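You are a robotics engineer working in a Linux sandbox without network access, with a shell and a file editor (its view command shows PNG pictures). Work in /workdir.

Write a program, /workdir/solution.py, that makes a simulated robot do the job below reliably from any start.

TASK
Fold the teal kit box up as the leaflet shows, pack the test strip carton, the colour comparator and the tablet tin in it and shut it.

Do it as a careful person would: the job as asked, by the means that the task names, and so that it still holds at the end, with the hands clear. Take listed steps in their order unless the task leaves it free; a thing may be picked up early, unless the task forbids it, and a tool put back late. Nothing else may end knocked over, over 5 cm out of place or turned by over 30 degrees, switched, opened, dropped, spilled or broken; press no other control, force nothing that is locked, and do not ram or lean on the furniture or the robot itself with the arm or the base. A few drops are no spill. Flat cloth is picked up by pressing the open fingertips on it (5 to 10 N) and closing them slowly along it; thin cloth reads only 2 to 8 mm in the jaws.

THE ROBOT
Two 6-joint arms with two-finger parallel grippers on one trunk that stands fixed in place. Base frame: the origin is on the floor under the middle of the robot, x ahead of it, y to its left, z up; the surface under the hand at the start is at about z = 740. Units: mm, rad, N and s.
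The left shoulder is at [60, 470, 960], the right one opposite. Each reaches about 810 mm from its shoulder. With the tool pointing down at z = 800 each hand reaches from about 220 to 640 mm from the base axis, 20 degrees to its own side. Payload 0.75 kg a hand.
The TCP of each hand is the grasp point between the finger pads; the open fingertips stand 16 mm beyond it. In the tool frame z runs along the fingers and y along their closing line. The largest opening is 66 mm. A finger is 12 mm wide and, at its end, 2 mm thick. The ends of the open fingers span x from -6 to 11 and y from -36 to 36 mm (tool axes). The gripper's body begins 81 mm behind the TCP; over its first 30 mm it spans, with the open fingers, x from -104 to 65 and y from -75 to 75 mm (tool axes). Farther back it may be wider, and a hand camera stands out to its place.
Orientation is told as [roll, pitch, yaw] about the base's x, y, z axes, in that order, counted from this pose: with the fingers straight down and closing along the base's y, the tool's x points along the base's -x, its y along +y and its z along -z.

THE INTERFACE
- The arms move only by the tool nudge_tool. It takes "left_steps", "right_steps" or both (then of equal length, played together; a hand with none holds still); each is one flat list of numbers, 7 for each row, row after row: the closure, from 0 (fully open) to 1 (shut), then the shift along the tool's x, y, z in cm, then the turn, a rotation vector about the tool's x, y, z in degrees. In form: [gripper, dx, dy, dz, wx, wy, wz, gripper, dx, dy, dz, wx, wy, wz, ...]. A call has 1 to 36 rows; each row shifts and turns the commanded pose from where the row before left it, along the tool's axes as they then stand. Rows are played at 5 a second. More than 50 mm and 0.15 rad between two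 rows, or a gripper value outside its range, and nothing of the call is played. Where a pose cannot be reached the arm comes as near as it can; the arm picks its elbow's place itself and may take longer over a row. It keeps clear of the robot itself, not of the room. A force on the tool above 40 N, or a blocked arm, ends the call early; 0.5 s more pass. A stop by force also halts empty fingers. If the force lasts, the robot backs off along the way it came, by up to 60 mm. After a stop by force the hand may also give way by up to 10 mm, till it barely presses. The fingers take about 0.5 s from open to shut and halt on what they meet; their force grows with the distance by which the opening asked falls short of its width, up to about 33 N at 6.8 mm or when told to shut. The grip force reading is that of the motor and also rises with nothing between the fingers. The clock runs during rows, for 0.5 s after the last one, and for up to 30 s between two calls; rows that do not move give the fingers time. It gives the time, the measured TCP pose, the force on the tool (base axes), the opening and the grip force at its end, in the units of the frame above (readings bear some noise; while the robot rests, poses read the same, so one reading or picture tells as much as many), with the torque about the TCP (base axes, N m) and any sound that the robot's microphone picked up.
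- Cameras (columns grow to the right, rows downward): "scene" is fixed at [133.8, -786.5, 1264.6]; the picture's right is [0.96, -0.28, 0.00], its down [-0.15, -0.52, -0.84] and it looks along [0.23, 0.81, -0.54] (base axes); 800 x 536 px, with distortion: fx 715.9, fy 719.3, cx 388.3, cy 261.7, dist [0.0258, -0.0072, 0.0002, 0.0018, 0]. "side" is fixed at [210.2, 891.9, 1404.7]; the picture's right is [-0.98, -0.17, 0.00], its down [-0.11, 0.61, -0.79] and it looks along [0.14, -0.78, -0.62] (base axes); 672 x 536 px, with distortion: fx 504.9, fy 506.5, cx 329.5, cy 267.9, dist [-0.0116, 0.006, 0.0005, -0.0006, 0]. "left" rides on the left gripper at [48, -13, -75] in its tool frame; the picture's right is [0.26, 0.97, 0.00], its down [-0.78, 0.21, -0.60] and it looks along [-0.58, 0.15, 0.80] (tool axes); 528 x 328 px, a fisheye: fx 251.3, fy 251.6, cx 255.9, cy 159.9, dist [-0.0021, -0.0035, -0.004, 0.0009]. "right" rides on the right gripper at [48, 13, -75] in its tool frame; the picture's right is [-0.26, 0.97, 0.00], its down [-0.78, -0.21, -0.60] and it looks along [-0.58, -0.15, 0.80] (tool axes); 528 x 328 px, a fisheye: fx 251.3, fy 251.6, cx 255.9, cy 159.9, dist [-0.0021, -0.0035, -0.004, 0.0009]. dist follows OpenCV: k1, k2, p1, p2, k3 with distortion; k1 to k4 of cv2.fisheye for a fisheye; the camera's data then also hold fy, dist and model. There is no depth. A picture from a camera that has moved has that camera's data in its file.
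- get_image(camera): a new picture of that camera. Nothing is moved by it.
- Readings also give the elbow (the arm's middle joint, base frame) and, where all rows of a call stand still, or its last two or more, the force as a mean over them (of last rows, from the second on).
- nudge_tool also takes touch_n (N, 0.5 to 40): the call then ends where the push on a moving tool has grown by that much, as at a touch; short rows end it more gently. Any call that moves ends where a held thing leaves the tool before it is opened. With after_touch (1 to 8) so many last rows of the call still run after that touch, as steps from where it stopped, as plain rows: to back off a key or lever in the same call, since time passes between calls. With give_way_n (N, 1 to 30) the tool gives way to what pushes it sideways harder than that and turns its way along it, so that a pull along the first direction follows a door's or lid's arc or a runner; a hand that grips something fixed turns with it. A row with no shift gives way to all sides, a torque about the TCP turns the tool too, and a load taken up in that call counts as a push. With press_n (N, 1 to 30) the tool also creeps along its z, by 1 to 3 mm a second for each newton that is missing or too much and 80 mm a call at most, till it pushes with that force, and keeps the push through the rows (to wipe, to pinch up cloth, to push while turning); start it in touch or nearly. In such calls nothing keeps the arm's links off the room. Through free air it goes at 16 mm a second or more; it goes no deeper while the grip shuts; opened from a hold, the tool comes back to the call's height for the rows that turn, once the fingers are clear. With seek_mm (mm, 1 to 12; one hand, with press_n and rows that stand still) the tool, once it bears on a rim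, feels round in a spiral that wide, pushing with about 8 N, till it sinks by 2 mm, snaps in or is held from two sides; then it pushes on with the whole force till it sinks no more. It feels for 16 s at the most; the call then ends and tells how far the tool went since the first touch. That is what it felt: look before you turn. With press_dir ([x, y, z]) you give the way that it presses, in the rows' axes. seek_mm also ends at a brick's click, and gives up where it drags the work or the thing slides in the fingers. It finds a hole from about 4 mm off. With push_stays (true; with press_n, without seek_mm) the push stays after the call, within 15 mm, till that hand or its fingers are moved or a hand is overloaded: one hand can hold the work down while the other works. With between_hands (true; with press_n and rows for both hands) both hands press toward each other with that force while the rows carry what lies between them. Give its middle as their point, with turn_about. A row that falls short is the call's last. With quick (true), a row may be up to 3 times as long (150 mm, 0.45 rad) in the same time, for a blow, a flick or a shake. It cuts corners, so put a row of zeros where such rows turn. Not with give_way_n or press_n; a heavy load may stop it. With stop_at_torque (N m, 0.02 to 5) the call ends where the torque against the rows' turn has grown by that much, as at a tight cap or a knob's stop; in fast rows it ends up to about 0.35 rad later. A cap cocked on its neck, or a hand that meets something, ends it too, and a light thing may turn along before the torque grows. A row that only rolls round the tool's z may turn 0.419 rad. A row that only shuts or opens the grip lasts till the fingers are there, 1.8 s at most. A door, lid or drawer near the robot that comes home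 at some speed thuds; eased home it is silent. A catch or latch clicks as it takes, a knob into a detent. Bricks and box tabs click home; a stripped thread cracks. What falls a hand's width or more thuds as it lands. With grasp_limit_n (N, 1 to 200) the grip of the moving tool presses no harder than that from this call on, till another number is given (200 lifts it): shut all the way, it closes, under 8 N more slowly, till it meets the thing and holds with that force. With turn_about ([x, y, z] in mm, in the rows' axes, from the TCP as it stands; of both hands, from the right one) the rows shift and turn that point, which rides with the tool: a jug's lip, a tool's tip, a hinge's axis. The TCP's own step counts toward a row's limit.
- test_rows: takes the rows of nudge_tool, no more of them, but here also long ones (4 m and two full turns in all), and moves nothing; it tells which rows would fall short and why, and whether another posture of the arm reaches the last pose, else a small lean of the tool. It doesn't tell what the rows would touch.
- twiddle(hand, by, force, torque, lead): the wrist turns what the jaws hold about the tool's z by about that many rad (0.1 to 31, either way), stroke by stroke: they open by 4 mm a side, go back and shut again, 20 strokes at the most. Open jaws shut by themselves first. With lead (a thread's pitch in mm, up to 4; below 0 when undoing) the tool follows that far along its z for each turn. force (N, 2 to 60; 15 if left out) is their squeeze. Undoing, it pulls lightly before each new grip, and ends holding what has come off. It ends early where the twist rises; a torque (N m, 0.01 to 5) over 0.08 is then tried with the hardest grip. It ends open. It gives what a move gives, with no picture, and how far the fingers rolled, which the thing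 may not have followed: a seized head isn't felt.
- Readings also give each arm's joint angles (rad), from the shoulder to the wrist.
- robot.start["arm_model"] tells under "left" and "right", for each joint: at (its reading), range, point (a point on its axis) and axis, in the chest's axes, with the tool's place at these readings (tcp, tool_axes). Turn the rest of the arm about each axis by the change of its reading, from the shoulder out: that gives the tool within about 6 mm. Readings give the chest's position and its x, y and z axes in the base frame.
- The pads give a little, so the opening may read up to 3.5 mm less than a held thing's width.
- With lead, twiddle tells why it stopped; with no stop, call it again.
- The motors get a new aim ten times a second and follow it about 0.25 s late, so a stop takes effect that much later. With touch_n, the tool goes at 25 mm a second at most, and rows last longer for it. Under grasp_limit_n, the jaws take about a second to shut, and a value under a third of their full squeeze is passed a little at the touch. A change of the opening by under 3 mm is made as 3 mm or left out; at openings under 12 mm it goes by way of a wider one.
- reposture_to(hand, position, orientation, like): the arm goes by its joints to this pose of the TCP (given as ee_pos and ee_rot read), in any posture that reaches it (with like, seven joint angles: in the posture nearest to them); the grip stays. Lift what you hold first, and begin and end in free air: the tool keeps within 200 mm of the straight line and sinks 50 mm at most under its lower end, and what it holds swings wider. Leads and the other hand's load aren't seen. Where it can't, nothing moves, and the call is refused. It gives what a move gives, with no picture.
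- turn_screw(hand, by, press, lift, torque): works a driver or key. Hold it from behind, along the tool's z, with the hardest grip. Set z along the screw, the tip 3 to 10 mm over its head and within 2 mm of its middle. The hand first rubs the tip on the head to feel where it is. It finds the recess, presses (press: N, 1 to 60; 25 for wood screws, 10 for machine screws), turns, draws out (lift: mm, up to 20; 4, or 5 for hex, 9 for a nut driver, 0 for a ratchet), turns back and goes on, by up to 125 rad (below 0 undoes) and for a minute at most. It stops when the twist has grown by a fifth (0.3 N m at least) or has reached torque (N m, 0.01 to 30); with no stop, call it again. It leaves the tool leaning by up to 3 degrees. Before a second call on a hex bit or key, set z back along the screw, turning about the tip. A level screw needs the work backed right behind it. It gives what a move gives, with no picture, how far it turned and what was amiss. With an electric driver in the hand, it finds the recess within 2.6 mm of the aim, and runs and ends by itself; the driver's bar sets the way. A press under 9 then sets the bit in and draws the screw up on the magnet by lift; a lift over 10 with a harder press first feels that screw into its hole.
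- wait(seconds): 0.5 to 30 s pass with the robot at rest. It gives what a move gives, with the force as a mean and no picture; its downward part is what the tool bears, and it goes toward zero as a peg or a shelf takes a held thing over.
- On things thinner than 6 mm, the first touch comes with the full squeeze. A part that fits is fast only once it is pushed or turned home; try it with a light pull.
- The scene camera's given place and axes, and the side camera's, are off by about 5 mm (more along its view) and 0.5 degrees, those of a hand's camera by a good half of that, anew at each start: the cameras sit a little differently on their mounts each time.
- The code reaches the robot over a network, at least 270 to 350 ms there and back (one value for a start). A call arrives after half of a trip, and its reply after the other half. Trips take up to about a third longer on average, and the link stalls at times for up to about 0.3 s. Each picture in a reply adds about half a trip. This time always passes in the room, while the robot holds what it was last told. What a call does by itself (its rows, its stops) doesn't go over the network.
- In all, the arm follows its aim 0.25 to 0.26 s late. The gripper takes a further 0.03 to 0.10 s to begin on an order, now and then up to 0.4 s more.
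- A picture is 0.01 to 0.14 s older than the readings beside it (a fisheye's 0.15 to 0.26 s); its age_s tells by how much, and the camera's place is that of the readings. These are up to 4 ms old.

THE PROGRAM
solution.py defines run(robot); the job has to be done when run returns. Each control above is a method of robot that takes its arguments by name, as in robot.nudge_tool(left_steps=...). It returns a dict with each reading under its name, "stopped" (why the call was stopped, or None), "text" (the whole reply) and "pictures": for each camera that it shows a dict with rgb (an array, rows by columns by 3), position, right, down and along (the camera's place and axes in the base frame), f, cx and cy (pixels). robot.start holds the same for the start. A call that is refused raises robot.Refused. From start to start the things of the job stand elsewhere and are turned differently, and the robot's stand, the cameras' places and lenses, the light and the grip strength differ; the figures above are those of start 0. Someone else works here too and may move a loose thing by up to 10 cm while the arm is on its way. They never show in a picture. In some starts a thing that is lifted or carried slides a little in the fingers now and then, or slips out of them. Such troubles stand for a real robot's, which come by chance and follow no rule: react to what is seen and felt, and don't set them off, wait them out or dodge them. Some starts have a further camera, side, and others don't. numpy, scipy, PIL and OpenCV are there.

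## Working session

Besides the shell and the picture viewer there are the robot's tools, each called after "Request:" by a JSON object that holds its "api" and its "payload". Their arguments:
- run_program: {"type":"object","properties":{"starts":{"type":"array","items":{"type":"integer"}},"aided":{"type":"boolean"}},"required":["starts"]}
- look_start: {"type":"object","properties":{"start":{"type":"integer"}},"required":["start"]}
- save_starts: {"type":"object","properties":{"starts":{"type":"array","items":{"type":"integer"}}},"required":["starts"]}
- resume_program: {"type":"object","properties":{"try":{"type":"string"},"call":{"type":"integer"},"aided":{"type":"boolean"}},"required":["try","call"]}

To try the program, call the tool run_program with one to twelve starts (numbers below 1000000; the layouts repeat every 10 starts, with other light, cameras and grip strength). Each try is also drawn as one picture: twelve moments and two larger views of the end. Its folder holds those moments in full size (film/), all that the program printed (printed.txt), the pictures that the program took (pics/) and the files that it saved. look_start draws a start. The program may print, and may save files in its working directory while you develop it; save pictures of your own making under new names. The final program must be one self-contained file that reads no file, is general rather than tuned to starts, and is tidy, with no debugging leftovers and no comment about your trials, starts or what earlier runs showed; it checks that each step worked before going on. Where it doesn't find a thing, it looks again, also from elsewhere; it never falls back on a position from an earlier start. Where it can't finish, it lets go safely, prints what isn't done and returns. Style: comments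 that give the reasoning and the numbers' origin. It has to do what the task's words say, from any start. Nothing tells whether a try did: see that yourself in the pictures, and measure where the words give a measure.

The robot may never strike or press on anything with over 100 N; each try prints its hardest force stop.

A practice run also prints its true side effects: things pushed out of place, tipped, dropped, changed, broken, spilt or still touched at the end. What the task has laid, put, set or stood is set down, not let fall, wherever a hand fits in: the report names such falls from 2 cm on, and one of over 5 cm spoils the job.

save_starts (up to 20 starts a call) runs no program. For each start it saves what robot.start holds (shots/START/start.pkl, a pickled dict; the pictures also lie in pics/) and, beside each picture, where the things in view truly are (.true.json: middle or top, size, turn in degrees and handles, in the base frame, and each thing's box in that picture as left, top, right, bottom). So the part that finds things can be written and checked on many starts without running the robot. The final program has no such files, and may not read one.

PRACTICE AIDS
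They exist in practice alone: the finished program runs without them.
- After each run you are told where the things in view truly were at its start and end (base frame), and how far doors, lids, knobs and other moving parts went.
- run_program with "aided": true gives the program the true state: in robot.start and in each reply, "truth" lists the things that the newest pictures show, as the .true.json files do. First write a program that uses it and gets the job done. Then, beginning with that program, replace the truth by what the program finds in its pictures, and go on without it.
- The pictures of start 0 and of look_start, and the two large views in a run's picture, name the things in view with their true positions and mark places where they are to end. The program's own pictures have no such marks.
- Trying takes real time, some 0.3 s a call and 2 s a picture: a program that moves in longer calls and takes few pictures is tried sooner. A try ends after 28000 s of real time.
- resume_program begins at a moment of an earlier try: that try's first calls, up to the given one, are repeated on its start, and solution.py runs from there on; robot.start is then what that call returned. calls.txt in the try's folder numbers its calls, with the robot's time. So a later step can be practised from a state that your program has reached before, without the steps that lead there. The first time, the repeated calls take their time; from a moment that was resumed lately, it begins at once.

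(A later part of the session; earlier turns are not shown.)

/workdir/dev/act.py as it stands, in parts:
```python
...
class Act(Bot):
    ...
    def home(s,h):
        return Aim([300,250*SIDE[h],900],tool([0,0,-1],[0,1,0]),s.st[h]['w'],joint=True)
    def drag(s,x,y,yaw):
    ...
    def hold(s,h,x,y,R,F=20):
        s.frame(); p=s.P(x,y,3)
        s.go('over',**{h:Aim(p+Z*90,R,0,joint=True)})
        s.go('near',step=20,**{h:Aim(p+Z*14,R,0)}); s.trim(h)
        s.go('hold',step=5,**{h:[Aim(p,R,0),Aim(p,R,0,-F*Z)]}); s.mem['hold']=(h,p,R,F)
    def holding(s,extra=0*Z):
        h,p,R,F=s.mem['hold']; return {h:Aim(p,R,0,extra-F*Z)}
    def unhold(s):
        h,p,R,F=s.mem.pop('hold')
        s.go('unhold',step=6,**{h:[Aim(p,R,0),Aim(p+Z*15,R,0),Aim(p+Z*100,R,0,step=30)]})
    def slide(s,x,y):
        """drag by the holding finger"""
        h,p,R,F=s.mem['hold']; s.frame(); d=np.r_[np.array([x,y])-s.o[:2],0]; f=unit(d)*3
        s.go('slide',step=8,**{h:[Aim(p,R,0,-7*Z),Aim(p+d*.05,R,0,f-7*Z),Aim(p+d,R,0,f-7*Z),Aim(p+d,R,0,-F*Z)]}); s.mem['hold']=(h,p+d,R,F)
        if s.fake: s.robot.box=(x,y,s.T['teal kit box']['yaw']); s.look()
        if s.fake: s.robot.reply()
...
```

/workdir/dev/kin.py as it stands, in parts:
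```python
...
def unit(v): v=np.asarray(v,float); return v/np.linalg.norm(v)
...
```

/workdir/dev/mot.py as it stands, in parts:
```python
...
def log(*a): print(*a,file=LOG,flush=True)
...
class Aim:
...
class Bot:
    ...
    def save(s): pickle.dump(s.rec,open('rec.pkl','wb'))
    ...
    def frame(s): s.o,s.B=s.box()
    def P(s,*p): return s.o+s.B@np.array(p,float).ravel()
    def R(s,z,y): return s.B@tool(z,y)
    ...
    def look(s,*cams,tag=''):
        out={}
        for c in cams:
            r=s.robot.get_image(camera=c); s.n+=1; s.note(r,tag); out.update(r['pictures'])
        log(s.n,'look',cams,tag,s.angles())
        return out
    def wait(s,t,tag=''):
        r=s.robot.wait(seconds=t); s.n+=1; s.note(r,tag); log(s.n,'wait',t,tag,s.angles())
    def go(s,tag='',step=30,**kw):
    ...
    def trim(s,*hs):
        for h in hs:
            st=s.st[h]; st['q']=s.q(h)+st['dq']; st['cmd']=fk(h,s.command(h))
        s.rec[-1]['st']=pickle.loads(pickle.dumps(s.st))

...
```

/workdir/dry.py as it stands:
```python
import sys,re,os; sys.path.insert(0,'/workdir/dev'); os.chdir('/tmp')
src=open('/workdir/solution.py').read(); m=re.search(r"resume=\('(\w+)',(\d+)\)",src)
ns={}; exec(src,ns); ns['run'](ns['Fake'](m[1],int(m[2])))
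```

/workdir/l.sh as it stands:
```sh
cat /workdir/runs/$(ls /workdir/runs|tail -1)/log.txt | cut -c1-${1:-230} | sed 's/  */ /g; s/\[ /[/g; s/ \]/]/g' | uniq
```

```bash
cd /workdir; python - <<'E'
s=open('dev/act.py').read()
s=s[:s.index("    def slide(s")]+'''    def edge(s,hinge,out,L,R,finger):
        s.frame(); H=s.P(*hinge,1.5); d0=s.B@np.r_[out,0.]; ax=np.cross(d0,Z)
        along=unit(R[:,2]-ax*(R[:,2]@ax)); flat=np.degrees(np.arctan2(-along@Z,-along@d0))
        def at(a,deep=0,gap=0,f=0,t=0,dn=0,w=OPEN,step=None):
            b=rad(a); d=d0*np.cos(b)+Z*np.sin(b); n=Z*np.cos(b)-d0*np.sin(b)
            p=H+d*L-n*1.5+deep*(along if a<flat else -d)+gap*d0
            return Aim(p,R,w,-f*d+t*n-dn*Z,finger,step=step)
        return at,d0
    def prise(s,h,hinge,out,L,R,finger,push=16,down=10,top=45):
        at,d0=s.edge(hinge,out,L,R,finger); a=at(0,gap=7)
        s.go('over',**{h:Aim(a.p+Z*80,R,OPEN,joint=True)})
        s.go('near',step=20,**{h:Aim(a.p+Z*14,R,OPEN)}); s.trim(h)
        s.go('push',step=3,**{h:[a,at(0,gap=7,dn=3),at(0,f=3,dn=3),at(0,f=3,dn=down),at(0,f=push,dn=down)]},**s.holding(d0*push*.5))
        s.go('arc',step=6,**{h:[at(a,f=push,t=3+a/12) for a in range(0,top+1,5)]})
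        s.wait(3)
        s.go('let',step=6,**{h:[at(top-10,f=4,t=2),at(top-20),at(top-25,gap=12)]},**s.holding())
    def overfold(s,h,hinge,out,L,R,finger,a0,top=135,time=8):
        at,d0=s.edge(hinge,out,L,R,finger); deep=min(14,L*np.sin(rad(a0))-1); a=at(a0,deep,gap=9)
        s.go('behind',step=8,**{h:a}); s.trim(h)
        s.go('raise',step=7,**{h:[at(a0,deep,f=6,t=1)]+[at(a,np.interp(a,[a0,70],[deep,14]),f=np.interp(a,[45,75],[6,0]),t=3) for a in np.linspace(a0,90,8)[1:]]})
        s.go('over',step=7,**{h:[at(90,14,t=3,w=32)]+[at(a,14,t=4,w=32) for a in np.linspace(90,top,5)[1:]]})
        s.wait(time)
        s.go('back',step=10,**{h:[at(a,14,w=32) for a in np.linspace(top,60,5)]+[Aim(at(60,14,w=32).p+Z*70,R,32,step=30)]})
'''
open('dev/act.py','w').write(s)
E
cat > solution.py <<'E'
import sys; sys.path.insert(0,'/workdir/dev')
from act import *
def run(robot):
    b=Act(robot,resume=('016_start2',8))
    def side(h,name,*e):
        for k in range(3):
            b.prise(h,*e); b.look(h)
            if b.fake: b.A[name]=17
            if b.A[name]>10: break
        b.overfold(h,*e,b.A[name]); b.look(h)
    try:
        b.drag(412,0,-8); b.go(left=b.home('left'),right=b.home('right')); b.frame()
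        b.hold('right',55,30,b.R([.15,.7,-1],[0,1,0]),23)
        side('left','LS',(-101.5,35),(-1,0),53,b.R([.21,-.15,-1],[-1,0,0]),1)
        b.unhold()
        b.drag(350,-10,-12); b.go(left=b.home('left'),right=b.home('right')); b.frame()
        b.hold('left',-45,-30,b.R([.15,-.6,-1],[0,1,0]),23)
        side('right','RS',(101.5,-35),(1,0),53,b.R([-.21,.25,-1],[-1,0,0]),-1)
        b.look('side')
    finally: b.save()
E
python dry.py
```

```text
27 over ['left'] !gap=19.29
29 back ['left'] !gap=19.29
```

Request:
{"api": "resume_program", "payload": {"try": "016_start2", "call": 8, "aided": true}}

```text
start 2: the program ran to its end; ended at 161 s after 46 calls; force stops 0; side effects: kit box is still touched; picture: runs/020_start2/film.png
truly, at the start (base frame, mm): teal kit box middle [346.0, -6.0, 741.0], turned 5.0 degrees; test strip carton middle [358.0, -247.0, 750.0], turned -178.0 degrees; teal kit box inside top [346.0, -4.0, 743.0], turned 5.0 degrees; colour comparator middle [433.0, 404.0, 751.0], turned 116.0 degrees; tablet tin middle [469.0, -274.0, 750.0], turned 74.0 degrees; teal kit box inner wall middle [360.0, -173.0, 741.0], turned to -0.0 degrees (shut 90.0, open 0.0); teal kit box wall top middle [358.0, -144.0, 741.0], turned to -0.0 degrees (shut 90.0, open 0.0); teal kit box front wall middle [355.0, -114.0, 741.0], turned to -0.0 degrees (shut 90.0, open 0.0); teal kit box back wall middle [337.0, 102.0, 741.0], turned to -0.0 degrees (shut 90.0, open 0.0); teal kit box lid middle [328.0, 204.0, 741.0], turned to 0.0 degrees (shut 90.0, open 0.0); teal kit box left front ear middle [227.0, -124.0, 741.0], turned to -0.0 degrees (shut 90.0, open 0.0); teal kit box right front ear middle [483.0, -103.0, 741.0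], turned to -0.0 degrees (shut 90.0, open 0.0); teal kit box left back ear middle [209.0, 90.0, 741.0], turned to 0.0 degrees (shut 90.0, open 0.0); teal kit box right back ear middle [465.0, 112.0, 741.0], turned to 0.0 degrees (shut 90.0, open 0.0); teal kit box left lid wing middle [211.0, 198.0, 741.0], turned to 0.0 degrees (shut 90.0, open 0.0); teal kit box right lid wing middle [445.0, 218.0, 741.0], turned to 0.0 degrees (shut 90.0, open 0.0)
truly, at the end (base frame, mm): teal kit box middle [367.0, -13.0, 741.0], turned -11.0 degrees; test strip carton middle [358.0, -247.0, 750.0], turned -178.0 degrees; teal kit box inside top [367.0, -11.0, 743.0], turned -11.0 degrees; colour comparator middle [433.0, 404.0, 751.0], turned 116.0 degrees; tablet tin middle [469.0, -274.0, 750.0], turned 74.0 degrees; teal kit box left side middle [263.0, 7.0, 768.0], turned to 80.5 degrees (shut 90.0, open 0.0); teal kit box right side middle [472.0, -33.0, 768.0], turned to 79.3 degrees (shut 90.0, open 0.0); teal kit box front wall middle [347.0, -119.0, 742.0], turned to 0.0 degrees (shut 90.0, open 0.0); teal kit box left front ear middle [243.0, -98.0, 768.0], turned to -0.8 degrees (shut 90.0, open 0.0); teal kit box right front ear middle [452.0, -138.0, 768.0], turned to -0.4 degrees (shut 90.0, open 0.0); teal kit box wall top middle [341.0, -148.0, 742.0], turned to -0.0 degrees (shut 90.0, open 0.0); teal kit box back wall middle [387.0, 94.0, 741.0], turned to 0.1 degrees (shut 90.0, open 0.0); teal kit box left back ear middle [283.0, 113.0, 768.0], turned to -0.8 degrees (shut 90.0, open 0.0); teal kit box inner wall middle [336.0, -177.0, 742.0], turned to -0.0 degrees (shut 90.0, open 0.0); teal kit box right back ear middle [492.0, 73.0, 767.0], turned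 to -0.4 degrees (shut 90.0, open 0.0); teal kit box lid middle [407.0, 195.0, 742.0], turned to -0.1 degrees (shut 90.0, open 0.0)
truly, parts that move: teal kit box inner wall turns from 90 (shut) to 0 (open) degrees: -0 at the start, -0 to -0 on the way, -0 at the end; teal kit box wall top turns from 90 (shut) to 0 (open) degrees: -0 at the start, -0 to -0 on the way, -0 at the end; teal kit box front wall turns from 90 (shut) to 0 (open) degrees: -0 at the start, -0 to 0.1 on the way, 0 at the end; teal kit box back wall turns from 90 (shut) to 0 (open) degrees: -0 at the start, -0 to 0.1 on the way, 0.1 at the end; teal kit box lid turns from 90 (shut) to 0 (open) degrees: 0 at the start, -0.1 to 0 on the way, -0.1 at the end; teal kit box left front ear turns from 90 (shut) to 0 (open) degrees: -0 at the start, -4.8 to -0 on the way, -0.8 at the end; teal kit box right front ear turns from 90 (shut) to 0 (open) degrees: -0 at the start, -0.4 to -0 on the way, -0.4 at the end; teal kit box left back ear turns from 90 (shut) to 0 (open) degrees: 0 at the start, -4.8 to 0.1 on the way, -0.8 at the end
```

```bash
cd /workdir; ./l.sh | grep -v -E '^[0-9]+ (over|near|up| l:)' ; ./l.sh | grep 'over' | grep w=3
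```

```text
11 press l: p=[-1.1 199.1 3.9] e=[-1.1 -0.9 0.9] F=[-4 2 11] w=0.0 r: p=[0.5 -48.1 4.2] e=[0.5 1.9 1.2] F=[-3 -6 10] w=0.0 box=[392, -4, 741],-5,0 
12 drag l: p=[-1.2 197.6 3.8] e=[-6.9 -5.2 0.8] F=[-12 4 14] w=0.0 r: p=[0.2 -45.3 4.] e=[-5.4 1.9 1.] F=[-7 -11 13] w=0.0 box=[406, -2, 741],-8,0 
14 l: p=[-140.9 235.4 160.9] e=[1.1 0.9 0.9] F=[7 -3 -1] w=0.0 r: p=[-72.8 -258.8 161.1] e=[-0.3 1.8 1.1] F=[4 7 -1] w=0.0 box=[408, -2, 742],-8,0 
17 hold r: p=[53.4 29.3 5.3] e=[-0.8 0.4 2.3] F=[2 1 25] w=0.0 box=[409, -1, 741],-8,0 
20 push l: p=[-119.8 36.7 7.6] e=[-1.5 -0.9 0.9] F=[-19 5 17] w=66.0 r: p=[54.6 30.3 4.7] e=[-3.4 -0.2 1.7] F=[9 1 26] w=0.0 box=[405, -2, 741],-8,0 !body=8.76
21 arc l: p=[-102.4 36.1 49.] e=[2.5 -1.3 4.5] F=[-18 6 7] w=66.0 LS=51 box=[406, -2, 741],-8,0 
22 wait 3 LS=76 box=[406, -2, 741],-8,0
23 let l: p=[-128.1 38.6 23.8] e=[0.6 1.2 -1.1] F=[6 -7 -4] w=66.0 r: p=[53.6 29.8 5.] e=[-3.3 -0.5 2.] F=[1 -1 30] w=0.0 LS=31 box=[406, -2, 741],-8,0 !body=11.43
24 look ('left',) LS=31 box=[406, -2, 741],-8,0
25 behind l: p=[-122.9 33.7 21.1] e=[-1.4 -2.3 0.7] F=[-5 7 3] w=66.0 LS=31 box=[406, -2, 741],-8,0 
26 raise l: p=[-72.7 37.5 43.9] e=[-2.1 1.5 -3.3] F=[-12 9 2] w=66.0 LS=85 box=[406, -2, 741],-8,0 
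28 wait 8 LS=137 LFE=-5 LBE=-5 box=[406, -2, 741],-8,0
29 back l: p=[-109.3 37.3 104.2] e=[1.4 1.8 -1.9] F=[-1 2 -4] w=31.9 LS=81 LFE=-1 LBE=-1 box=[406, -2, 741],-8,0 
30 look ('left',) LS=81 LFE=-1 LBE=-1 box=[406, -2, 741],-8,0
31 unhold r: p=[52.7 29.9 97.4] e=[-4.4 0.6 -5.6] F=[1 0 -6] w=0.0 LS=81 LFE=-1 LBE=-1 box=[406, -1, 742],-8,0 
34 press l: p=[-0.4 199.9 4.] e=[0.6 0. 1.] F=[1 -1 13] w=0.0 r: p=[-1.1 -46.6 4.2] e=[-0.1 3.5 1.2] F=[-3 -5 10] w=0.0 LS=81 LFE=-1 box=[407, -1, 741],-8,0 
35 drag l: p=[-6. 202.7 4.3] e=[6.5 7.3 1.3] F=[8 -1 2] w=0.0 r: p=[-12.2 -56.4 4.1] e=[9.1 -2. 1.1] F=[6 7 3] w=0.0 LS=80 LFE=-1 LBE=-1 box=[370, -9, 741],-10,0 
37 l: p=[-111. 244.1 160.] e=[1. 0.8 0.] F=[7 -3 -1] w=0.0 r: p=[-27.9 -246. 160.6] e=[-2.8 3.1 0.6] F=[3 6 -1] w=0.0 LS=80 LFE=-1 LBE=-1 box=[368, -9, 742],-10,0 
40 hold l: p=[-43.8 -30.1 4.5] e=[2.3 -0.9 1.5] F=[-4 4 24] w=0.0 LS=80 LFE=-1 LBE=-1 box=[369, -10, 741],-10,0 
43 push l: p=[-42.9 -30.9 4.6] e=[3.3 -1.7 1.6] F=[-10 3 27] w=0.0 r: p=[120.4 -37.9 10.5] e=[-1.7 -1.3 4.1] F=[13 -3 8] w=66.0 LS=80 LFE=-1 LBE=-1 box=[369, -10, 741],-10,0 
44 arc r: p=[107.3 -38.7 45.3] e=[-1.6 -6.1 0.9] F=[23 6 5] w=66.0 LS=80 RS=41 LFE=-1 LBE=-1 box=[368, -12, 741],-11,0 
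45 wait 3 LS=80 RS=42 LFE=-1 LBE=-1 box=[368, -12, 741],-11,0
46 let l: p=[-43.6 -30.7 4.7] e=[1.4 -2.9 1.7] F=[2 -2 24] w=0.0 r: p=[131.7 -30.4 25.7] e=[-1. 1.8 1.1] F=[-11 -11 2] w=66.0 LS=80 RS=18 LFE=-1 LBE=-1 box=[368, -12, 741],-11,0 
47 look ('right',) LS=80 RS=18 LFE=-1 LBE=-1 box=[368, -12, 741],-11,0
48 behind r: p=[126.2 -35.9 10.7] e=[0.1 1.2 1.6] F=[11 10 -2] w=66.0 LS=80 RS=18 LFE=-1 LBE=-1 box=[368, -12, 741],-11,0 
49 raise r: p=[73.2 -40. 42.2] e=[2.5 -2.8 -4.7] F=[13 12 -6] w=66.0 LS=80 RS=81 LFE=-1 LBE=-1 box=[368, -12, 741],-11,0 
51 wait 8 LS=80 RS=134 LFE=-1 LBE=-1 box=[367, -13, 741],-11,0
52 back r: p=[110.5 -36.3 101.2] e=[-1. -1.4 -4.9] F=[1 1 -4] w=31.6 LS=80 RS=79 LFE=-1 LBE=-1 box=[367, -13, 741],-11,0 
53 look ('right',) LS=80 RS=79 LFE=-1 LBE=-1 box=[367, -13, 741],-11,0
54 look ('side',) LS=80 RS=79 LFE=-1 LBE=-1 box=[367, -13, 741],-11,0
27 over l: p=[-58.3 37.5 32.9] e=[1. 2. -0.5] F=[-10 8 7] w=32.2 LS=135 LFE=-1 LBE=-1 box=[406, -2, 741],-8,0 
50 over r: p=[61. -37.7 33.2] e=[0.8 -2.8 -0.] F=[9 8 2] w=31.9 LS=80 RS=134 LFE=-1 LBE=-1 box=[367, -13, 741],-11,0 
```

```bash
cd /workdir; cat >> dev/act.py <<'E'
    def ear(s,h,sx,sy,flip,beta=.3,w1=22,time=8,z=34,yf=54):
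        s.frame(); R=s.R([0,-sy*beta,-1],[flip,0,0]); inner=-sx*flip
        def at(x,y,outer=126,F=(0,0,0),dz=0):
            return Aim(s.P(sx*x,sy*y,z+dz),R,np.clip(outer-x,0,OPEN),s.B@F,inner)
        def arc(a):
            a=rad(a); return at(104-38*np.sin(a)+8*np.cos(a),78.3+38*np.cos(a)+8*np.sin(a))
        s.go('over',**{h:Aim(at(128,114,dz=60).p,R,0,joint=True)})
        s.go('near',step=20,**{h:at(128,114)}); s.trim(h)
        s.go('swing',step=8,**{h:[arc(a) for a in (0,20,40,60,80,100)]})
        s.go('swing',step=8,**{h:[at(68,68),at(70,yf)]})
        s.go('pinch',step=5,**{h:at(103-w1,yf,103)})
        s.wait(time)
        s.go('let',step=8,**{h:[at(68,yf),at(66,72),at(66,92)]})
        s.go('out',**{h:at(66,92,dz=70)})
E
cat > solution.py <<'E'
import sys; sys.path.insert(0,'/workdir/dev')
from act import *
def run(robot):
    b=Act(robot,resume=('020_start2',54))
    try:
        b.unhold(); b.go(right=b.home('right')); b.frame()
        b.hold('left',0,45,b.R([.15,-.55,-1],[-1,0,0]),15)
        b.ear('right',1,-1,-1); b.look('right')
        b.ear('right',-1,-1,-1); b.look('right')
        b.go(right=b.home('right')); b.unhold(); b.go(left=b.home('left')); b.frame()
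        b.hold('right',0,-35,b.R([.15,.5,-1],[1,0,0]),15)
        b.ear('left',1,1,1); b.look('left')
        b.ear('left',-1,1,1); b.look('left')
        b.go(left=b.home('left')); b.unhold(); b.go(right=b.home('right'))
        b.look('side','scene')
    finally: b.save()
E
python dry.py
```

```text
70 near ['right'] !body=0.00
71 swing ['right'] !body=0.00
72 swing ['right'] !body=1.57
75 let ['right'] !body=5.05
83 hold ['right'] !j5=0.20
103 unhold ['right'] !j5=0.20
```

```bash
cd /workdir; sed -i "s/b.unhold(); b.go(right=b.home('right')); b.frame()\$/b.unhold(); b.drag(390,-5,-6); b.go(right=b.home('right')); b.frame()/; s/\[.15,.5,-1\]/[.05,.4,-1]/" solution.py; sed -i "s/-6\*Z/-9*Z/g" dev/act.py; python dry.py
```

```text
(no output)
```

Request:
{"api": "resume_program", "payload": {"try": "020_start2", "call": 54, "aided": true}}

```text
start 2: the program crashed; ended at 302 s after 49 calls; force stops 1, the hardest at 40 N; side effects: kit box is still touched; kit box left back ear is still touched; picture: runs/021_start2/film.png
truly, at the start (base frame, mm): teal kit box middle [346.0, -6.0, 741.0], turned 5.0 degrees; test strip carton middle [358.0, -247.0, 750.0], turned -178.0 degrees; teal kit box inside top [346.0, -4.0, 743.0], turned 5.0 degrees; colour comparator middle [433.0, 404.0, 751.0], turned 116.0 degrees; tablet tin middle [469.0, -274.0, 750.0], turned 74.0 degrees; teal kit box inner wall middle [360.0, -173.0, 741.0], turned to -0.0 degrees (shut 90.0, open 0.0); teal kit box wall top middle [358.0, -144.0, 741.0], turned to -0.0 degrees (shut 90.0, open 0.0); teal kit box front wall middle [355.0, -114.0, 741.0], turned to -0.0 degrees (shut 90.0, open 0.0); teal kit box back wall middle [337.0, 102.0, 741.0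], turned to -0.0 degrees (shut 90.0, open 0.0); teal kit box lid middle [328.0, 204.0, 741.0], turned to 0.0 degrees (shut 90.0, open 0.0); teal kit box left front ear middle [227.0, -124.0, 741.0], turned to -0.0 degrees (shut 90.0, open 0.0); teal kit box right front ear middle [483.0, -103.0, 741.0], turned to -0.0 degrees (shut 90.0, open 0.0); teal kit box left back ear middle [209.0, 90.0, 741.0], turned to 0.0 degrees (shut 90.0, open 0.0); teal kit box right back ear middle [465.0, 112.0, 741.0], turned to 0.0 degrees (shut 90.0, open 0.0); teal kit box left lid wing middle [211.0, 198.0, 741.0], turned to 0.0 degrees (shut 90.0, open 0.0); teal kit box right lid wing middle [445.0, 218.0, 741.0], turned to 0.0 degrees (shut 90.0, open 0.0)
truly, at the end (base frame, mm): teal kit box middle [399.0, -14.0, 743.0], turned -9.0 degrees; test strip carton middle [358.0, -247.0, 750.0], turned -178.0 degrees; teal kit box inside top [400.0, -12.0, 745.0], turned -9.0 degrees; colour comparator middle [433.0, 404.0, 751.0], turned 116.0 degrees; tablet tin middle [469.0, -274.0, 750.0], turned 74.0 degrees; teal kit box left back ear middle [332.0, 104.0, 766.0], turned to 11.3 degrees (shut 90.0, open 0.0); teal kit box front wall middle [383.0, -121.0, 742.0], turned to 1.3 degrees (shut 90.0, open 0.0); teal kit box left side middle [311.0, -1.0, 767.0], turned to 117.9 degrees (shut 90.0, open 0.0); teal kit box wall top middle [379.0, -151.0, 742.0], turned to 0.2 degrees (shut 90.0, open 0.0); teal kit box left front ear middle [295.0, -108.0, 765.0], turned to -1.4 degrees (shut 90.0, open 0.0); teal kit box right side middle [505.0, -30.0, 769.0], turned to 79.5 degrees (shut 90.0, open 0.0); teal kit box back wall middle [415.0, 93.0, 743.0], turned to -4.9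 degrees (shut 90.0, open 0.0); teal kit box right front ear middle [488.0, -137.0, 767.0], turned to 0.9 degrees (shut 90.0, open 0.0); teal kit box inner wall middle [375.0, -180.0, 742.0], turned to 1.1 degrees (shut 90.0, open 0.0); teal kit box left lid wing middle [315.0, 216.0, 742.0], turned to 0.3 degrees (shut 90.0, open 0.0); teal kit box lid middle [431.0, 195.0, 741.0], turned to 3.7 degrees (shut 90.0, open 0.0)
truly, parts that move: teal kit box inner wall turns from 90 (shut) to 0 (open) degrees: -0 at the start, -0 to 1.4 on the way, 1.1 at the end; teal kit box wall top turns from 90 (shut) to 0 (open) degrees: -0 at the start, -0 to 3.6 on the way, 0.2 at the end; teal kit box front wall turns from 90 (shut) to 0 (open) degrees: -0 at the start, -6.5 to 1.5 on the way, 1.3 at the end; teal kit box back wall turns from 90 (shut) to 0 (open) degrees: -0 at the start, -5.6 to 1.7 on the way, -4.9 at the end; teal kit box lid turns from 90 (shut) to 0 (open) degrees: 0 at the start, -0.2 to 4.2 on the way, 3.7 at the end; teal kit box left front ear turns from 90 (shut) to 0 (open) degrees: -0 at the start, -4.8 to 13.7 on the way, -1.4 at the end; teal kit box right front ear turns from 90 (shut) to 0 (open) degrees: -0 at the start, -0.4 to 14.5 on the way, 0.9 at the end; teal kit box left back ear turns from 90 (shut) to 0 (open) degrees: 0 at the start, -4.8 to 12.9 on the way, 11.3 at the end
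Traceback (most recent call last):
  File "solution.py", line 13, in run
    b.ear('left',-1,1,1); b.look('left')
    ~~~~~^^^^^^^^^^^^^^^
  File "/workdir/dev/act.py", line 67, in ear
    s.go('swing',step=8,**{h:[at(68,68),at(70,yf)]})
    ~~~~^^^^^^^^^^^^^^^^^^^^^^^^^^^^^^^^^^^^^^^^^^^^
  File "/workdir/dev/mot.py", line 111, in go
    if bad: s.look('side','scene'); raise RuntimeError('stopped')
                                    ^^^^^^^^^^^^^^^^^^^^^^^^^^^^^
RuntimeError: stopped
```

```bash
cd /workdir; ./l.sh | grep -v -E '^[0-9]+ (over|near|up|out|unhold|[lr]:)'
```

```text
58 press l: p=[-0.8 199.4 3.9] e=[-0.8 -0.6 0.9] F=[-2 -1 14] w=0.0 r: p=[0.3 -51.7 4.] e=[0.3 -1.7 1.] F=[1 2 17] w=0.0 LS=80 RS=79 LFE=-1 box=[368, -13, 741],-11,0 
59 drag l: p=[0.9 198.8 4.] e=[-0.8 -0.8 1.] F=[3 -3 7] w=0.0 r: p=[2.2 -49.7 3.9] e=[-12.6 0.3 0.9] F=[-10 -14 19] w=0.0 LS=80 RS=79 box=[378, -3, 741],-9,0 
64 hold l: p=[4.2 44. 4.1] e=[4.4 -2. 1.1] F=[-1 3 16] w=0.0 LS=80 RS=79 LFE=-1 LBE=-1 box=[380, -3, 741],-9,0 
67 swing r: p=[117.7 -96.4 36.2] e=[22.1 -16.8 2.2] F=[-2 -13 4] w=59.8 LS=80 RS=111 LFE=-1 RFE=14 LBE=-1 FW=-4 WT=3 BW=1 box=[380, -3, 743],-9,1 
68 swing r: p=[120.4 -80.8 35.5] e=[25.2 -23.8 1.5] F=[-7 -19 8] w=56.7 LS=80 RS=110 LFE=-1 RFE=14 LBE=-1 FW=-4 WT=2 IW=1 BW=1 box=[382, -2, 743],-8,1 
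69 pinch r: p=[111.9 -82. 35.2] e=[25.4 -21.4 1.2] F=[11 0 0] w=22.0 LS=80 RS=101 LFE=-1 RFE=10 LBE=-1 WT=1 IW=1 box=[384, 0, 742],-7,0 
70 wait 8 LS=80 RS=102 LFE=-1 RFE=10 LBE=-1 FW=-1 WT=1 IW=1 box=[384, 0, 742],-7,0
71 let r: p=[113.2 -82.6 37.2] e=[7. 1.1 3.2] F=[8 9 -1] w=59.5 LS=80 RS=122 LFE=-1 RFE=6 LBE=-1 RBE=-1 FW=-3 WT=2 IW=1 BW=1 box=[374, -5, 742],-12,1 
73 look ('right',) LS=80 RS=79 LFE=-1 RFE=4 LBE=-1 RBE=-1 WT=1 IW=1 box=[374, -5, 741],-12,0
76 swing r: p=[-120.8 -84.4 31.1] e=[-12.1 -3.4 -2.9] F=[-8 -16 7] w=59.2 LS=120 RS=79 LFE=14 RFE=4 LBE=-1 RBE=-1 FW=-6 WT=4 IW=1 BW=2 box=[384, 0, 744],-9,2 !body=1.61
77 swing r: p=[-112.4 -53.5 34.7] e=[-1.6 1.9 0.7] F=[-3 -8 2] w=55.8 LS=127 RS=79 RFE=4 LBE=-1 RBE=-1 WT=1 IW=1 box=[385, 0, 741],-9,0 !body=6.94
78 pinch r: p=[-111.1 -51.8 35.3] e=[-6.3 3.9 1.3] F=[-4 -5 4] w=21.4 LS=107 RS=79 RFE=4 LBE=-1 RBE=-1 WT=1 IW=1 box=[385, 0, 741],-9,0 
79 wait 8 LS=109 RS=79 RFE=4 LBE=-1 RBE=-1 WT=1 IW=1 box=[385, 0, 741],-9,0
80 let r: p=[-119.7 -86.2 35.5] e=[-8.8 6.3 1.5] F=[-1 8 -2] w=60.1 LS=117 RS=79 LFE=2 RFE=4 LBE=-1 RBE=-1 IW=1 box=[385, -1, 741],-9,0 !body=6.30
82 look ('right',) LS=81 RS=79 LFE=1 RFE=4 LBE=-1 RBE=-1 IW=1 box=[386, -1, 741],-8,0
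88 hold r: p=[-1. -34.7 4.2] e=[-0.2 1.4 1.2] F=[-1 -2 19] w=0.0 LS=81 RS=79 LFE=1 RFE=4 LBE=-1 RBE=-1 IW=1 box=[386, -1, 741],-8,0 
91 swing l: p=[121.3 107.5 37.4] e=[22.2 30.3 3.4] F=[-8 13 5] w=60.5 LS=81 RS=106 LFE=1 RFE=3 RBE=14 FW=1 IW=1 BW=-3 LID=2 box=[384, 0, 742],-7,1 
92 swing l: p=[124.8 81.6 38.9] e=[23.7 30.1 4.9] F=[-10 16 5] w=57.4 LS=81 RS=107 LFE=1 RFE=2 LBE=-1 RBE=14 FW=1 IW=1 BW=-3 box=[384, 0, 742],-7,1 
93 pinch l: p=[104.6 66.5 32.] e=[10.6 12.2 -2.] F=[18 -8 -3] w=21.7 LS=81 RS=114 LFE=1 RFE=2 RBE=5 IW=1 BW=-1 LID=1 box=[384, -1, 742],-8,0 
94 wait 8 LS=81 RS=115 LFE=1 RFE=2 RBE=4 IW=1 BW=-1 LID=1 box=[384, -1, 742],-8,0
95 let l: p=[104.6 87.2 37.8] e=[2.9 -2.6 3.8] F=[14 -8 -1] w=60.1 LS=81 RS=134 LFE=1 IW=1 box=[382, 0, 741],-7,0 
97 look ('left',) LS=81 RS=80 LFE=1 RFE=1 LBE=-1 RBE=1 IW=1 box=[382, 0, 741],-7,0
100 swing l: p=[-121. 90.7 27.5] e=[-10.5 8.3 -6.5] F=[-16 17 7] w=58.9 LS=115 RS=80 RFE=1 LBE=13 FW=1 IW=1 BW=-5 LID=4 box=[393, -8, 743],-9,1 
 STOP stopped in row 4 (left hand): the force on the tool passed its limit at 40 N (the readings are from after the stop); the commanded pose is now the measured one
 NOTE stops so far 1, the hardest at 40 N
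 NOTE stopped in row 4 (left hand) the force on the tool passed its limit at 40 N (the readings are from after the stop); the commanded pose is now the measured one
101 swing l: p=[-117.4 87.8 27.4] e=[1.4 26.1 -6.6] F=[-3 2 4] w=55.2 LS=120 RS=80 LFE=-1 RFE=1 LBE=12 FW=2 IW=1 BW=-6 LID=4 box=[399, -14, 743],-9,1 
103 look ('side', 'scene') LS=118 RS=80 LFE=-1 RFE=1 LBE=11 FW=1 IW=1 BW=-5 LID=4 box=[399, -14, 743],-9,1
```

```bash
cd /workdir; python - <<'E'
s=open('dev/act.py').read()
s=s[:s.index("    def ear(s")]+'''    def ear(s,h,sx,sy,side=80,top=150,time=8,z=27,r=40):
        s.frame(); turn=sx*sy; R0=s.R([0,0,-1],[turn,0,0])
        def at(a,w,dz=0,x=104,F=0):
            T=rz(turn*rad(a)); return Aim(s.P(np.array([sx*x,sy*78.3,z+dz])+T@[0,sy*r,0]),T@R0,w)
        x0=101.5+45/np.tan(rad(side))
        s.go('over',**{h:Aim(at(0,0,60,x0).p,R0,30,joint=True)})
        s.go('near',step=20,**{h:at(0,30,38,x0)}); s.trim(h)
        s.go('grip',step=10,**{h:[at(0,30,0,x0),at(0,16,0,103),at(0,0,0,102),at(0,0,0,102)]})
        for k in range(3): s.go('twist',step=15,**{h:[at(a,0,x=np.interp(a,[0,45],[102,104])) for a in np.linspace(top*k/3,top*(k+1)/3,6)[1:]]})
        s.wait(time)
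        s.go('let',step=15,**{h:[at(a,0) for a in np.linspace(top,90,6)[1:]]+[at(90,20),at(90,20)]})
        s.go('out',**{h:at(90,20,70)})
'''
open('dev/act.py','w').write(s)
E
cat > solution.py <<'E'
import sys; sys.path.insert(0,'/workdir/dev')
from act import *
def run(robot):
    b=Act(robot,resume=('020_start2',54))
    try:
        b.unhold(); b.drag(362,0,0); b.go(right=b.home('right')); b.frame()
        b.hold('left',0,45,b.R([.15,-.55,-1],[-1,0,0]),15)
        b.ear('right',1,-1); b.look('right')
        b.ear('right',-1,-1); b.look('right')
        b.go(right=b.home('right')); b.unhold(); b.go(left=b.home('left')); b.frame()
        b.hold('right',0,-35,b.R([.0,.45,-1],[1,0,0]),15)
        b.ear('left',1,1); b.look('left')
        b.ear('left',-1,1); b.look('left')
        b.go(left=b.home('left')); b.unhold(); b.go(right=b.home('right'))
        b.look('side','scene')
    finally: b.save()
E
python dry.py
```

```text
80 twist ['right'] !gap=15.51
82 let ['right'] !gap=16.02
96 twist ['left'] !gap=14.34
98 let ['left'] !gap=14.29
106 twist ['left'] !gap=13.51
108 let ['left'] !gap=14.65
```

```bash
cd /workdir; sed -i "s/b.hold('left',0,45/b.hold('left',0,60/; s/b.hold('right',0,-35/b.hold('right',0,-48/" solution.py; python dry.py
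```

```text
106 twist ['left'] !gap=16.75
108 let ['left'] !gap=17.07
```

Request:
{"api": "resume_program", "payload": {"try": "020_start2", "call": 54, "aided": true}}

```text
start 2: the program ran to its end; ended at 357 s after 61 calls; force stops 0; side effects: none; picture: runs/022_start2/film.png
truly, at the start (base frame, mm): teal kit box middle [346.0, -6.0, 741.0], turned 5.0 degrees; test strip carton middle [358.0, -247.0, 750.0], turned -178.0 degrees; teal kit box inside top [346.0, -4.0, 743.0], turned 5.0 degrees; colour comparator middle [433.0, 404.0, 751.0], turned 116.0 degrees; tablet tin middle [469.0, -274.0, 750.0], turned 74.0 degrees; teal kit box inner wall middle [360.0, -173.0, 741.0], turned to -0.0 degrees (shut 90.0, open 0.0); teal kit box wall top middle [358.0, -144.0, 741.0], turned to -0.0 degrees (shut 90.0, open 0.0); teal kit box front wall middle [355.0, -114.0, 741.0], turned to -0.0 degrees (shut 90.0, open 0.0); teal kit box back wall middle [337.0, 102.0, 741.0], turned to -0.0 degrees (shut 90.0, open 0.0); teal kit box lid middle [328.0, 204.0, 741.0], turned to 0.0 degrees (shut 90.0, open 0.0); teal kit box left front ear middle [227.0, -124.0, 741.0], turned to -0.0 degrees (shut 90.0, open 0.0); teal kit box right front ear middle [483.0, -103.0, 741.0], turned to -0.0 degrees (shut 90.0, open 0.0); teal kit box left back ear middle [209.0, 90.0, 741.0], turned to 0.0 degrees (shut 90.0, open 0.0); teal kit box right back ear middle [465.0, 112.0, 741.0], turned to 0.0 degrees (shut 90.0, open 0.0); teal kit box left lid wing middle [211.0, 198.0, 741.0], turned to 0.0 degrees (shut 90.0, open 0.0); teal kit box right lid wing middle [445.0, 218.0, 741.0], turned to 0.0 degrees (shut 90.0, open 0.0)
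truly, at the end (base frame, mm): teal kit box middle [373.0, 3.0, 741.0], turned -4.0 degrees; test strip carton middle [358.0, -247.0, 750.0], turned -178.0 degrees; teal kit box inside top [373.0, 4.0, 743.0], turned -4.0 degrees; colour comparator middle [433.0, 404.0, 751.0], turned 116.0 degrees; tablet tin middle [469.0, -274.0, 750.0], turned 74.0 degrees; teal kit box left lid wing middle [271.0, 225.0, 742.0], turned to 0.3 degrees (shut 90.0, open 0.0); teal kit box lid middle [388.0, 213.0, 741.0], turned to -0.0 degrees (shut 90.0, open 0.0); teal kit box inner wall middle [361.0, -164.0, 742.0], turned to -0.0 degrees (shut 90.0, open 0.0); teal kit box lid flap middle [395.0, 312.0, 742.0], turned to 0.3 degrees (shut 90.0, open 0.0); teal kit box left back ear middle [302.0, 87.0, 772.0], turned to 89.1 degrees (shut 90.0, open 0.0); teal kit box wall top middle [363.0, -135.0, 742.0], turned to -0.0 degrees (shut 90.0, open 0.0); teal kit box left front ear middle [291.0, -71.0, 772.0], turned to 88.7 degrees (shut 90.0, open 0.0); teal kit box front wall middle [365.0, -105.0, 742.0], turned to 0.1 degrees (shut 90.0, open 0.0); teal kit box back wall middle [380.0, 111.0, 741.0], turned to 0.0 degrees (shut 90.0, open 0.0); teal kit box right front ear middle [444.0, -81.0, 773.0], turned to 89.5 degrees (shut 90.0, open 0.0); teal kit box right lid wing middle [505.0, 208.0, 742.0], turned to 0.3 degrees (shut 90.0, open 0.0)
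truly, parts that move: teal kit box inner wall turns from 90 (shut) to 0 (open) degrees: -0 at the start, -0 to -0 on the way, -0 at the end; teal kit box wall top turns from 90 (shut) to 0 (open) degrees: -0 at the start, -0 to -0 on the way, -0 at the end; teal kit box front wall turns from 90 (shut) to 0 (open) degrees: -0 at the start, -0 to 0.1 on the way, 0.1 at the end; teal kit box back wall turns from 90 (shut) to 0 (open) degrees: -0 at the start, -0 to 0.3 on the way, 0 at the end; teal kit box lid turns from 90 (shut) to 0 (open) degrees: 0 at the start, -0.1 to 0 on the way, -0 at the end; teal kit box left front ear turns from 90 (shut) to 0 (open) degrees: -0 at the start, -0.8 to 149.6 on the way, 88.7 at the end; teal kit box right front ear turns from 90 (shut) to 0 (open) degrees: -0 at the start, -1.6 to 151 on the way, 89.5 at the end; teal kit box left back ear turns from 90 (shut) to 0 (open) degrees: 0 at the start, -0.8 to 150 on the way, 89.1 at the end
```

```bash
cd /workdir; ./l.sh | grep -v -E '^[0-9]+ (over|near|up|out|unhold|[lr]:)'
```

```text
58 press l: p=[-0.4 199.2 4.] e=[-0.4 -0.8 1.] F=[-2 1 14] w=0.0 r: p=[0.1 -51.6 3.8] e=[0.1 -1.6 0.8] F=[0 -2 18] w=0.0 LS=80 RS=79 LFE=-1 box=[368, -13, 741],-11,0 
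59 drag l: p=[-19.2 203.4 4.3] e=[5.7 4.9 1.3] F=[9 -3 3] w=0.0 r: p=[0.6 -51.7 3.7] e=[-0.6 -1.6 0.7] F=[-6 -12 17] w=0.0 LS=80 RS=79 LFE=-1 box=[366, 0, 741],-6,0 
64 hold l: p=[3.2 57.6 4.1] e=[3.2 -2.4 1.1] F=[-4 5 16] w=0.0 LS=80 RS=79 LFE=-1 LBE=-1 box=[367, 2, 741],-5,0 
67 grip r: p=[100.6 -118.3 27.4] e=[-1.4 -1. 0.4] F=[6 7 0] w=1.9 LS=80 RS=88 RFE=-2 LBE=-1 box=[367, 1, 741],-5,0 
68 twist r: p=[69.9 -103.2 28.2] e=[-2.4 -0.1 1.2] F=[-10 -12 0] w=1.9 LS=80 RS=90 LFE=-1 RFE=49 LBE=-1 box=[368, 1, 742],-5,0 
69 twist r: p=[58.9 -70.7 26.8] e=[-2.4 1. -0.2] F=[-9 -9 3] w=1.9 LS=80 RS=90 LFE=-1 RFE=100 LBE=-1 box=[369, 1, 741],-4,0 
70 twist r: p=[79.3 -42.7 27.2] e=[-1.8 1.5 0.2] F=[-12 -13 2] w=1.9 LS=80 RS=90 RFE=150 LBE=-1 box=[369, 1, 741],-4,0 
71 wait 8 LS=80 RS=89 RFE=151 LBE=-1 box=[370, 1, 741],-4,0
72 let r: p=[61.5 -79.8 25.9] e=[1.9 -1.2 -1.1] F=[6 9 -3] w=19.8 LS=80 RS=80 LFE=-1 RFE=90 LBE=-1 box=[370, 1, 741],-4,0 
74 look ('right',) LS=80 RS=80 RFE=90 LBE=-1 box=[370, 1, 741],-4,0
77 grip r: p=[-103.7 -118. 28.] e=[-1.7 0.3 1.] F=[-4 -11 6] w=1.9 LS=91 RS=80 LFE=1 RFE=90 LBE=-1 box=[370, 1, 741],-4,0 
78 twist r: p=[-72.7 -103.4 27.9] e=[0.7 0.6 0.9] F=[-4 -8 4] w=1.9 LS=91 RS=80 LFE=50 RFE=90 LBE=-1 box=[370, 1, 741],-4,0 
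79 twist r: p=[-64. -70.6 27.7] e=[0.7 0.7 0.7] F=[-4 -10 4] w=1.9 LS=91 RS=80 LFE=100 RFE=90 LBE=-1 box=[370, 1, 741],-4,0 
80 twist r: p=[-83.3 -42.3 27.7] e=[0.7 1.4 0.7] F=[-3 -12 3] w=1.9 LS=91 RS=80 LFE=150 RFE=90 LBE=-1 box=[370, 1, 741],-4,0 
81 wait 8 LS=91 RS=80 LFE=150 RFE=90 LBE=-1 box=[370, 1, 741],-4,0
82 let r: p=[-65.8 -76.4 25.4] e=[-1.8 1.9 -1.6] F=[4 7 -4] w=19.8 LS=81 RS=80 LFE=89 RFE=90 LBE=-1 box=[370, 1, 741],-4,0 
84 look ('right',) LS=81 RS=80 LFE=89 RFE=90 LBE=-1 box=[370, 1, 741],-4,0
90 hold r: p=[-2.7 -48.7 4.4] e=[-1.8 1.4 1.4] F=[-4 -5 21] w=0.0 LS=81 RS=80 LFE=89 RFE=90 LBE=-1 box=[371, 2, 741],-4,0 
93 grip l: p=[102.2 116.7 28.1] e=[1.2 -1.5 1.1] F=[12 -9 0] w=1.9 LS=81 RS=90 LFE=89 RFE=90 box=[372, 2, 741],-4,0 
94 twist l: p=[73.7 103.6 28.2] e=[1.4 -0.3 1.2] F=[5 -5 0] w=1.9 LS=81 RS=90 LFE=89 RFE=90 RBE=50 box=[372, 2, 741],-4,0 
95 twist l: p=[65.7 72.9 28.4] e=[2. 1.6 1.4] F=[-13 13 5] w=1.9 LS=81 RS=90 LFE=89 RFE=90 RBE=100 box=[372, 2, 741],-4,0 
96 twist l: p=[85.3 46.7 28.4] e=[2.3 3.1 1.4] F=[-16 17 5] w=1.9 LS=81 RS=89 LFE=89 RFE=90 RBE=150 box=[372, 2, 741],-4,0 
97 wait 8 LS=81 RS=88 LFE=89 RFE=90 RBE=151 box=[373, 2, 741],-5,0
98 let l: p=[60.8 79.9 22.6] e=[0.2 0.6 -4.4] F=[12 -11 -4] w=19.8 LS=81 RS=80 LFE=89 RFE=90 RBE=90 box=[373, 2, 741],-5,0 
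100 look ('left',) LS=81 RS=80 LFE=89 RFE=90 RBE=90 box=[373, 2, 741],-5,0
103 grip l: p=[-99.4 120.6 27.2] e=[-0.4 0.4 0.2] F=[-7 9 5] w=1.9 LS=90 RS=80 LFE=89 RFE=90 LBE=1 box=[372, 2, 741],-4,0 
104 twist l: p=[-68.2 105.8 27.2] e=[2.3 0.5 0.2] F=[-5 7 2] w=1.9 LS=90 RS=80 LFE=89 RFE=90 LBE=50 box=[372, 2, 741],-4,0 
105 twist l: p=[-59.6 72.1 27.2] e=[2.8 -0.5 0.2] F=[-5 7 1] w=1.9 LS=90 RS=80 LFE=89 RFE=90 LBE=100 RBE=90 box=[372, 2, 741],-4,0 
106 twist l: p=[-79.4 43.7 27.5] e=[2.8 -1.5 0.5] F=[-4 8 1] w=1.9 LS=90 RS=80 LFE=89 RFE=90 LBE=150 RBE=90 box=[372, 2, 741],-4,0 !gap=16.84
107 wait 8 LS=90 RS=80 LFE=89 RFE=90 LBE=150 RBE=90 box=[372, 2, 741],-4,0
108 let l: p=[-62.3 78.9 25.2] e=[-0.7 -0.6 -1.8] F=[7 -9 -3] w=19.8 LS=81 RS=80 LFE=89 RFE=90 LBE=89 RBE=90 box=[372, 2, 741],-4,0 !gap=17.95
110 look ('left',) LS=81 RS=80 LFE=89 RFE=90 LBE=89 RBE=90 box=[372, 3, 741],-4,0
115 look ('side', 'scene') LFE=89 RFE=90 LBE=89 box=[373, 3, 741],-4,0
```

```bash
cd /workdir; python - <<'E'
s=open('dev/act.py').read()
s=s.replace("def prise(s,h,hinge,out,L,R,finger,push=16,down=10,top=45):","def prise(s,h,hinge,out,L,R,finger,push=16,down=10,top=40,t0=3):")
s=s.replace("t=3+a/12)","t=t0*(1+a/40))")
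s=s.replace("s.go('drag',step=8,**{h:[Aim(at(h,u),R[h],0,-9*Z) for u in np.linspace(0,1,5)[1:]] for h in SIDE})","s.go('drag',step=8,**{h:[Aim(at(h,u),R[h],0,5*unit(at(h,u+.01)-at(h,u))-9*Z) for u in np.linspace(0,1,5)] for h in SIDE})")
s+='''    def roll(s,h='right',x=0):
        s.frame()
        def at(y,z,w,tilt,F=(0,0,0),finger=1): return Aim(s.P(x,y,z),s.R([0,np.tan(rad(tilt)),-1],[0,1,0]),w,s.B@F,finger)
        s.go('over',**{h:at(-150,150,66,15)})
        s.go('near',step=20,**{h:at(-135,80,66,15)}); s.trim(h)
        for p in ([(-100,82,66,15)],[(-80,84,66,15)],[(-62,84,66,15)],[(-48,74,66,15)],[(-42,58,66,15)],[(-43,44,52,10)],[(-50,30,36,5)],[(-62,20,22,0)],[(-73,16,10,0)],[(-78,16,0,0)]):
            s.go('roll',step=6,**{h:[at(*a) for a in p]})
            if 'click' in s.r['text']: log('CLICK',[l for l in s.r['text'].split('\\n') if 'click' in l])
        s.look(h); s.wait(3)
        s.go('open',step=6,**{h:[at(-78,16,30,0,finger=0)]*3}); s.go('out',**{h:at(-78,100,30,0,finger=0)})
'''
open('dev/act.py','w').write(s)
E
cat > solution.py <<'E'
import sys; sys.path.insert(0,'/workdir/dev')
from act import *
def run(robot):
    b=Act(robot,resume=('022_start2',115))
    try:
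        b.frame()
        b.hold('left',0,45,b.R([.15,-.55,-1],[-1,0,0]),20)
        e=((0,-81.5),(0,-1),111,b.R([0,.21,-1],[0,1,0]),-1)
        b.prise('right',*e,push=9,t0=2,top=35); b.look('right')
        at,d0=b.edge(*e); a0=b.A['FW']+(b.A['IW']+b.A['WT'])*.5 if not b.fake else 15
        b.go('behind',step=8,right=at(a0,14,gap=9)); b.trim('right')
        for a in np.linspace(a0,90,6): b.go('raise',step=8,right=at(a,np.interp(a,[a0,60,90],[14,14,30]),f=np.interp(a,[45,75],[3,0]),t=1.5))
        b.wait(8); b.look('right','side')
        b.go('let',right=[at(70,30),at(45,30),Aim(at(45,30).p+Z*60,e[3],66)]); b.look('right')
        b.roll(); b.look('right','side')
    finally: b.save()
E
python dry.py
```

```text
Traceback (most recent call last):
  File "/workdir/dry.py", line 3, in <module>
    ns={}; exec(src,ns); ns['run'](ns['Fake'](m[1],int(m[2])))
                         ~~~~~~~~~^^^^^^^^^^^^^^^^^^^^^^^^^^^^
  File "<string>", line 15, in run
  File "/workdir/dev/act.py", line 77, in roll
    if 'click' in s.r['text']: log('CLICK',[l for l in s.r['text'].split('\n') if 'click' in l])
                  ~~~^^^^^^^^
KeyError: 'text'
```

Request:
{"api": "resume_program", "payload": {"try": "022_start2", "call": 115, "aided": true}}

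```text
start 2: the program crashed; ended at 390 s after 13 calls; force stops 1, the hardest at 41 N; side effects: kit box is still touched; picture: runs/023_start2/film.png
truly, at the start (base frame, mm): teal kit box middle [346.0, -6.0, 741.0], turned 5.0 degrees; test strip carton middle [358.0, -247.0, 750.0], turned -178.0 degrees; teal kit box inside top [346.0, -4.0, 743.0], turned 5.0 degrees; colour comparator middle [433.0, 404.0, 751.0], turned 116.0 degrees; tablet tin middle [469.0, -274.0, 750.0], turned 74.0 degrees; teal kit box inner wall middle [360.0, -173.0, 741.0], turned to -0.0 degrees (shut 90.0, open 0.0); teal kit box wall top middle [358.0, -144.0, 741.0], turned to -0.0 degrees (shut 90.0, open 0.0); teal kit box front wall middle [355.0, -114.0, 741.0], turned to -0.0 degrees (shut 90.0, open 0.0); teal kit box back wall middle [337.0, 102.0, 741.0], turned to -0.0 degrees (shut 90.0, open 0.0); teal kit box lid middle [328.0, 204.0, 741.0], turned to 0.0 degrees (shut 90.0, open 0.0); teal kit box left front ear middle [227.0, -124.0, 741.0], turned to -0.0 degrees (shut 90.0, open 0.0); teal kit box right front ear middle [483.0, -103.0, 741.0], turned to -0.0 degrees (shut 90.0, open 0.0); teal kit box left back ear middle [209.0, 90.0, 741.0], turned to 0.0 degrees (shut 90.0, open 0.0); teal kit box right back ear middle [465.0, 112.0, 741.0], turned to 0.0 degrees (shut 90.0, open 0.0); teal kit box left lid wing middle [211.0, 198.0, 741.0], turned to 0.0 degrees (shut 90.0, open 0.0); teal kit box right lid wing middle [445.0, 218.0, 741.0], turned to 0.0 degrees (shut 90.0, open 0.0)
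truly, at the end (base frame, mm): teal kit box middle [374.0, 0.0, 741.0], turned -4.0 degrees; test strip carton middle [358.0, -247.0, 750.0], turned -178.0 degrees; teal kit box inside top [374.0, 2.0, 743.0], turned -4.0 degrees; colour comparator middle [433.0, 404.0, 751.0], turned 116.0 degrees; tablet tin middle [469.0, -274.0, 750.0], turned 74.0 degrees; teal kit box inner wall middle [362.0, -167.0, 742.0], turned to -0.7 degrees (shut 90.0, open 0.0); teal kit box wall top middle [364.0, -138.0, 742.0], turned to -0.7 degrees (shut 90.0, open 0.0); teal kit box back wall middle [382.0, 108.0, 742.0], turned to 0.2 degrees (shut 90.0, open 0.0); teal kit box front wall middle [366.0, -108.0, 742.0], turned to 0.7 degrees (shut 90.0, open 0.0); teal kit box left back ear middle [303.0, 84.0, 772.0], turned to 89.0 degrees (shut 90.0, open 0.0); teal kit box right back ear middle [457.0, 73.0, 773.0], turned to 89.4 degrees (shut 90.0, open 0.0); teal kit box left side middle [269.0, 8.0, 768.0], turned to 81.3 degrees (shut 90.0, open 0.0); teal kit box right front ear middle [446.0, -83.0, 773.0], turned to 89.5 degrees (shut 90.0, open 0.0); teal kit box right side middle [480.0, -7.0, 768.0], turned to 79.7 degrees (shut 90.0, open 0.0); teal kit box left front ear middle [292.0, -73.0, 772.0], turned to 88.7 degrees (shut 90.0, open 0.0); teal kit box lid middle [389.0, 211.0, 742.0], turned to -0.2 degrees (shut 90.0, open 0.0)
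truly, parts that move: teal kit box inner wall turns from 90 (shut) to 0 (open) degrees: -0 at the start, -0.7 to -0 on the way, -0.7 at the end; teal kit box wall top turns from 90 (shut) to 0 (open) degrees: -0 at the start, -0.7 to -0 on the way, -0.7 at the end; teal kit box front wall turns from 90 (shut) to 0 (open) degrees: -0 at the start, -0 to 0.7 on the way, 0.7 at the end; teal kit box back wall turns from 90 (shut) to 0 (open) degrees: -0 at the start, -0 to 0.3 on the way, 0.2 at the end; teal kit box lid turns from 90 (shut) to 0 (open) degrees: 0 at the start, -0.3 to 0 on the way, -0.2 at the end; teal kit box left front ear turns from 90 (shut) to 0 (open) degrees: -0 at the start, -0.8 to 149.6 on the way, 88.7 at the end; teal kit box right front ear turns from 90 (shut) to 0 (open) degrees: -0 at the start, -1.6 to 151 on the way, 89.5 at the end; teal kit box left back ear turns from 90 (shut) to 0 (open) degrees: 0 at the start, -0.8 to 150 on the way, 89 at the end
Traceback (most recent call last):
  File "solution.py", line 11, in run
    b.go('behind',step=8,right=at(a0,14,gap=9)); b.trim('right')
    ~~~~^^^^^^^^^^^^^^^^^^^^^^^^^^^^^^^^^^^^^^^
  File "/workdir/dev/mot.py", line 111, in go
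    if bad: s.look('side','scene'); raise RuntimeError('stopped')
                                    ^^^^^^^^^^^^^^^^^^^^^^^^^^^^^
RuntimeError: stopped
```

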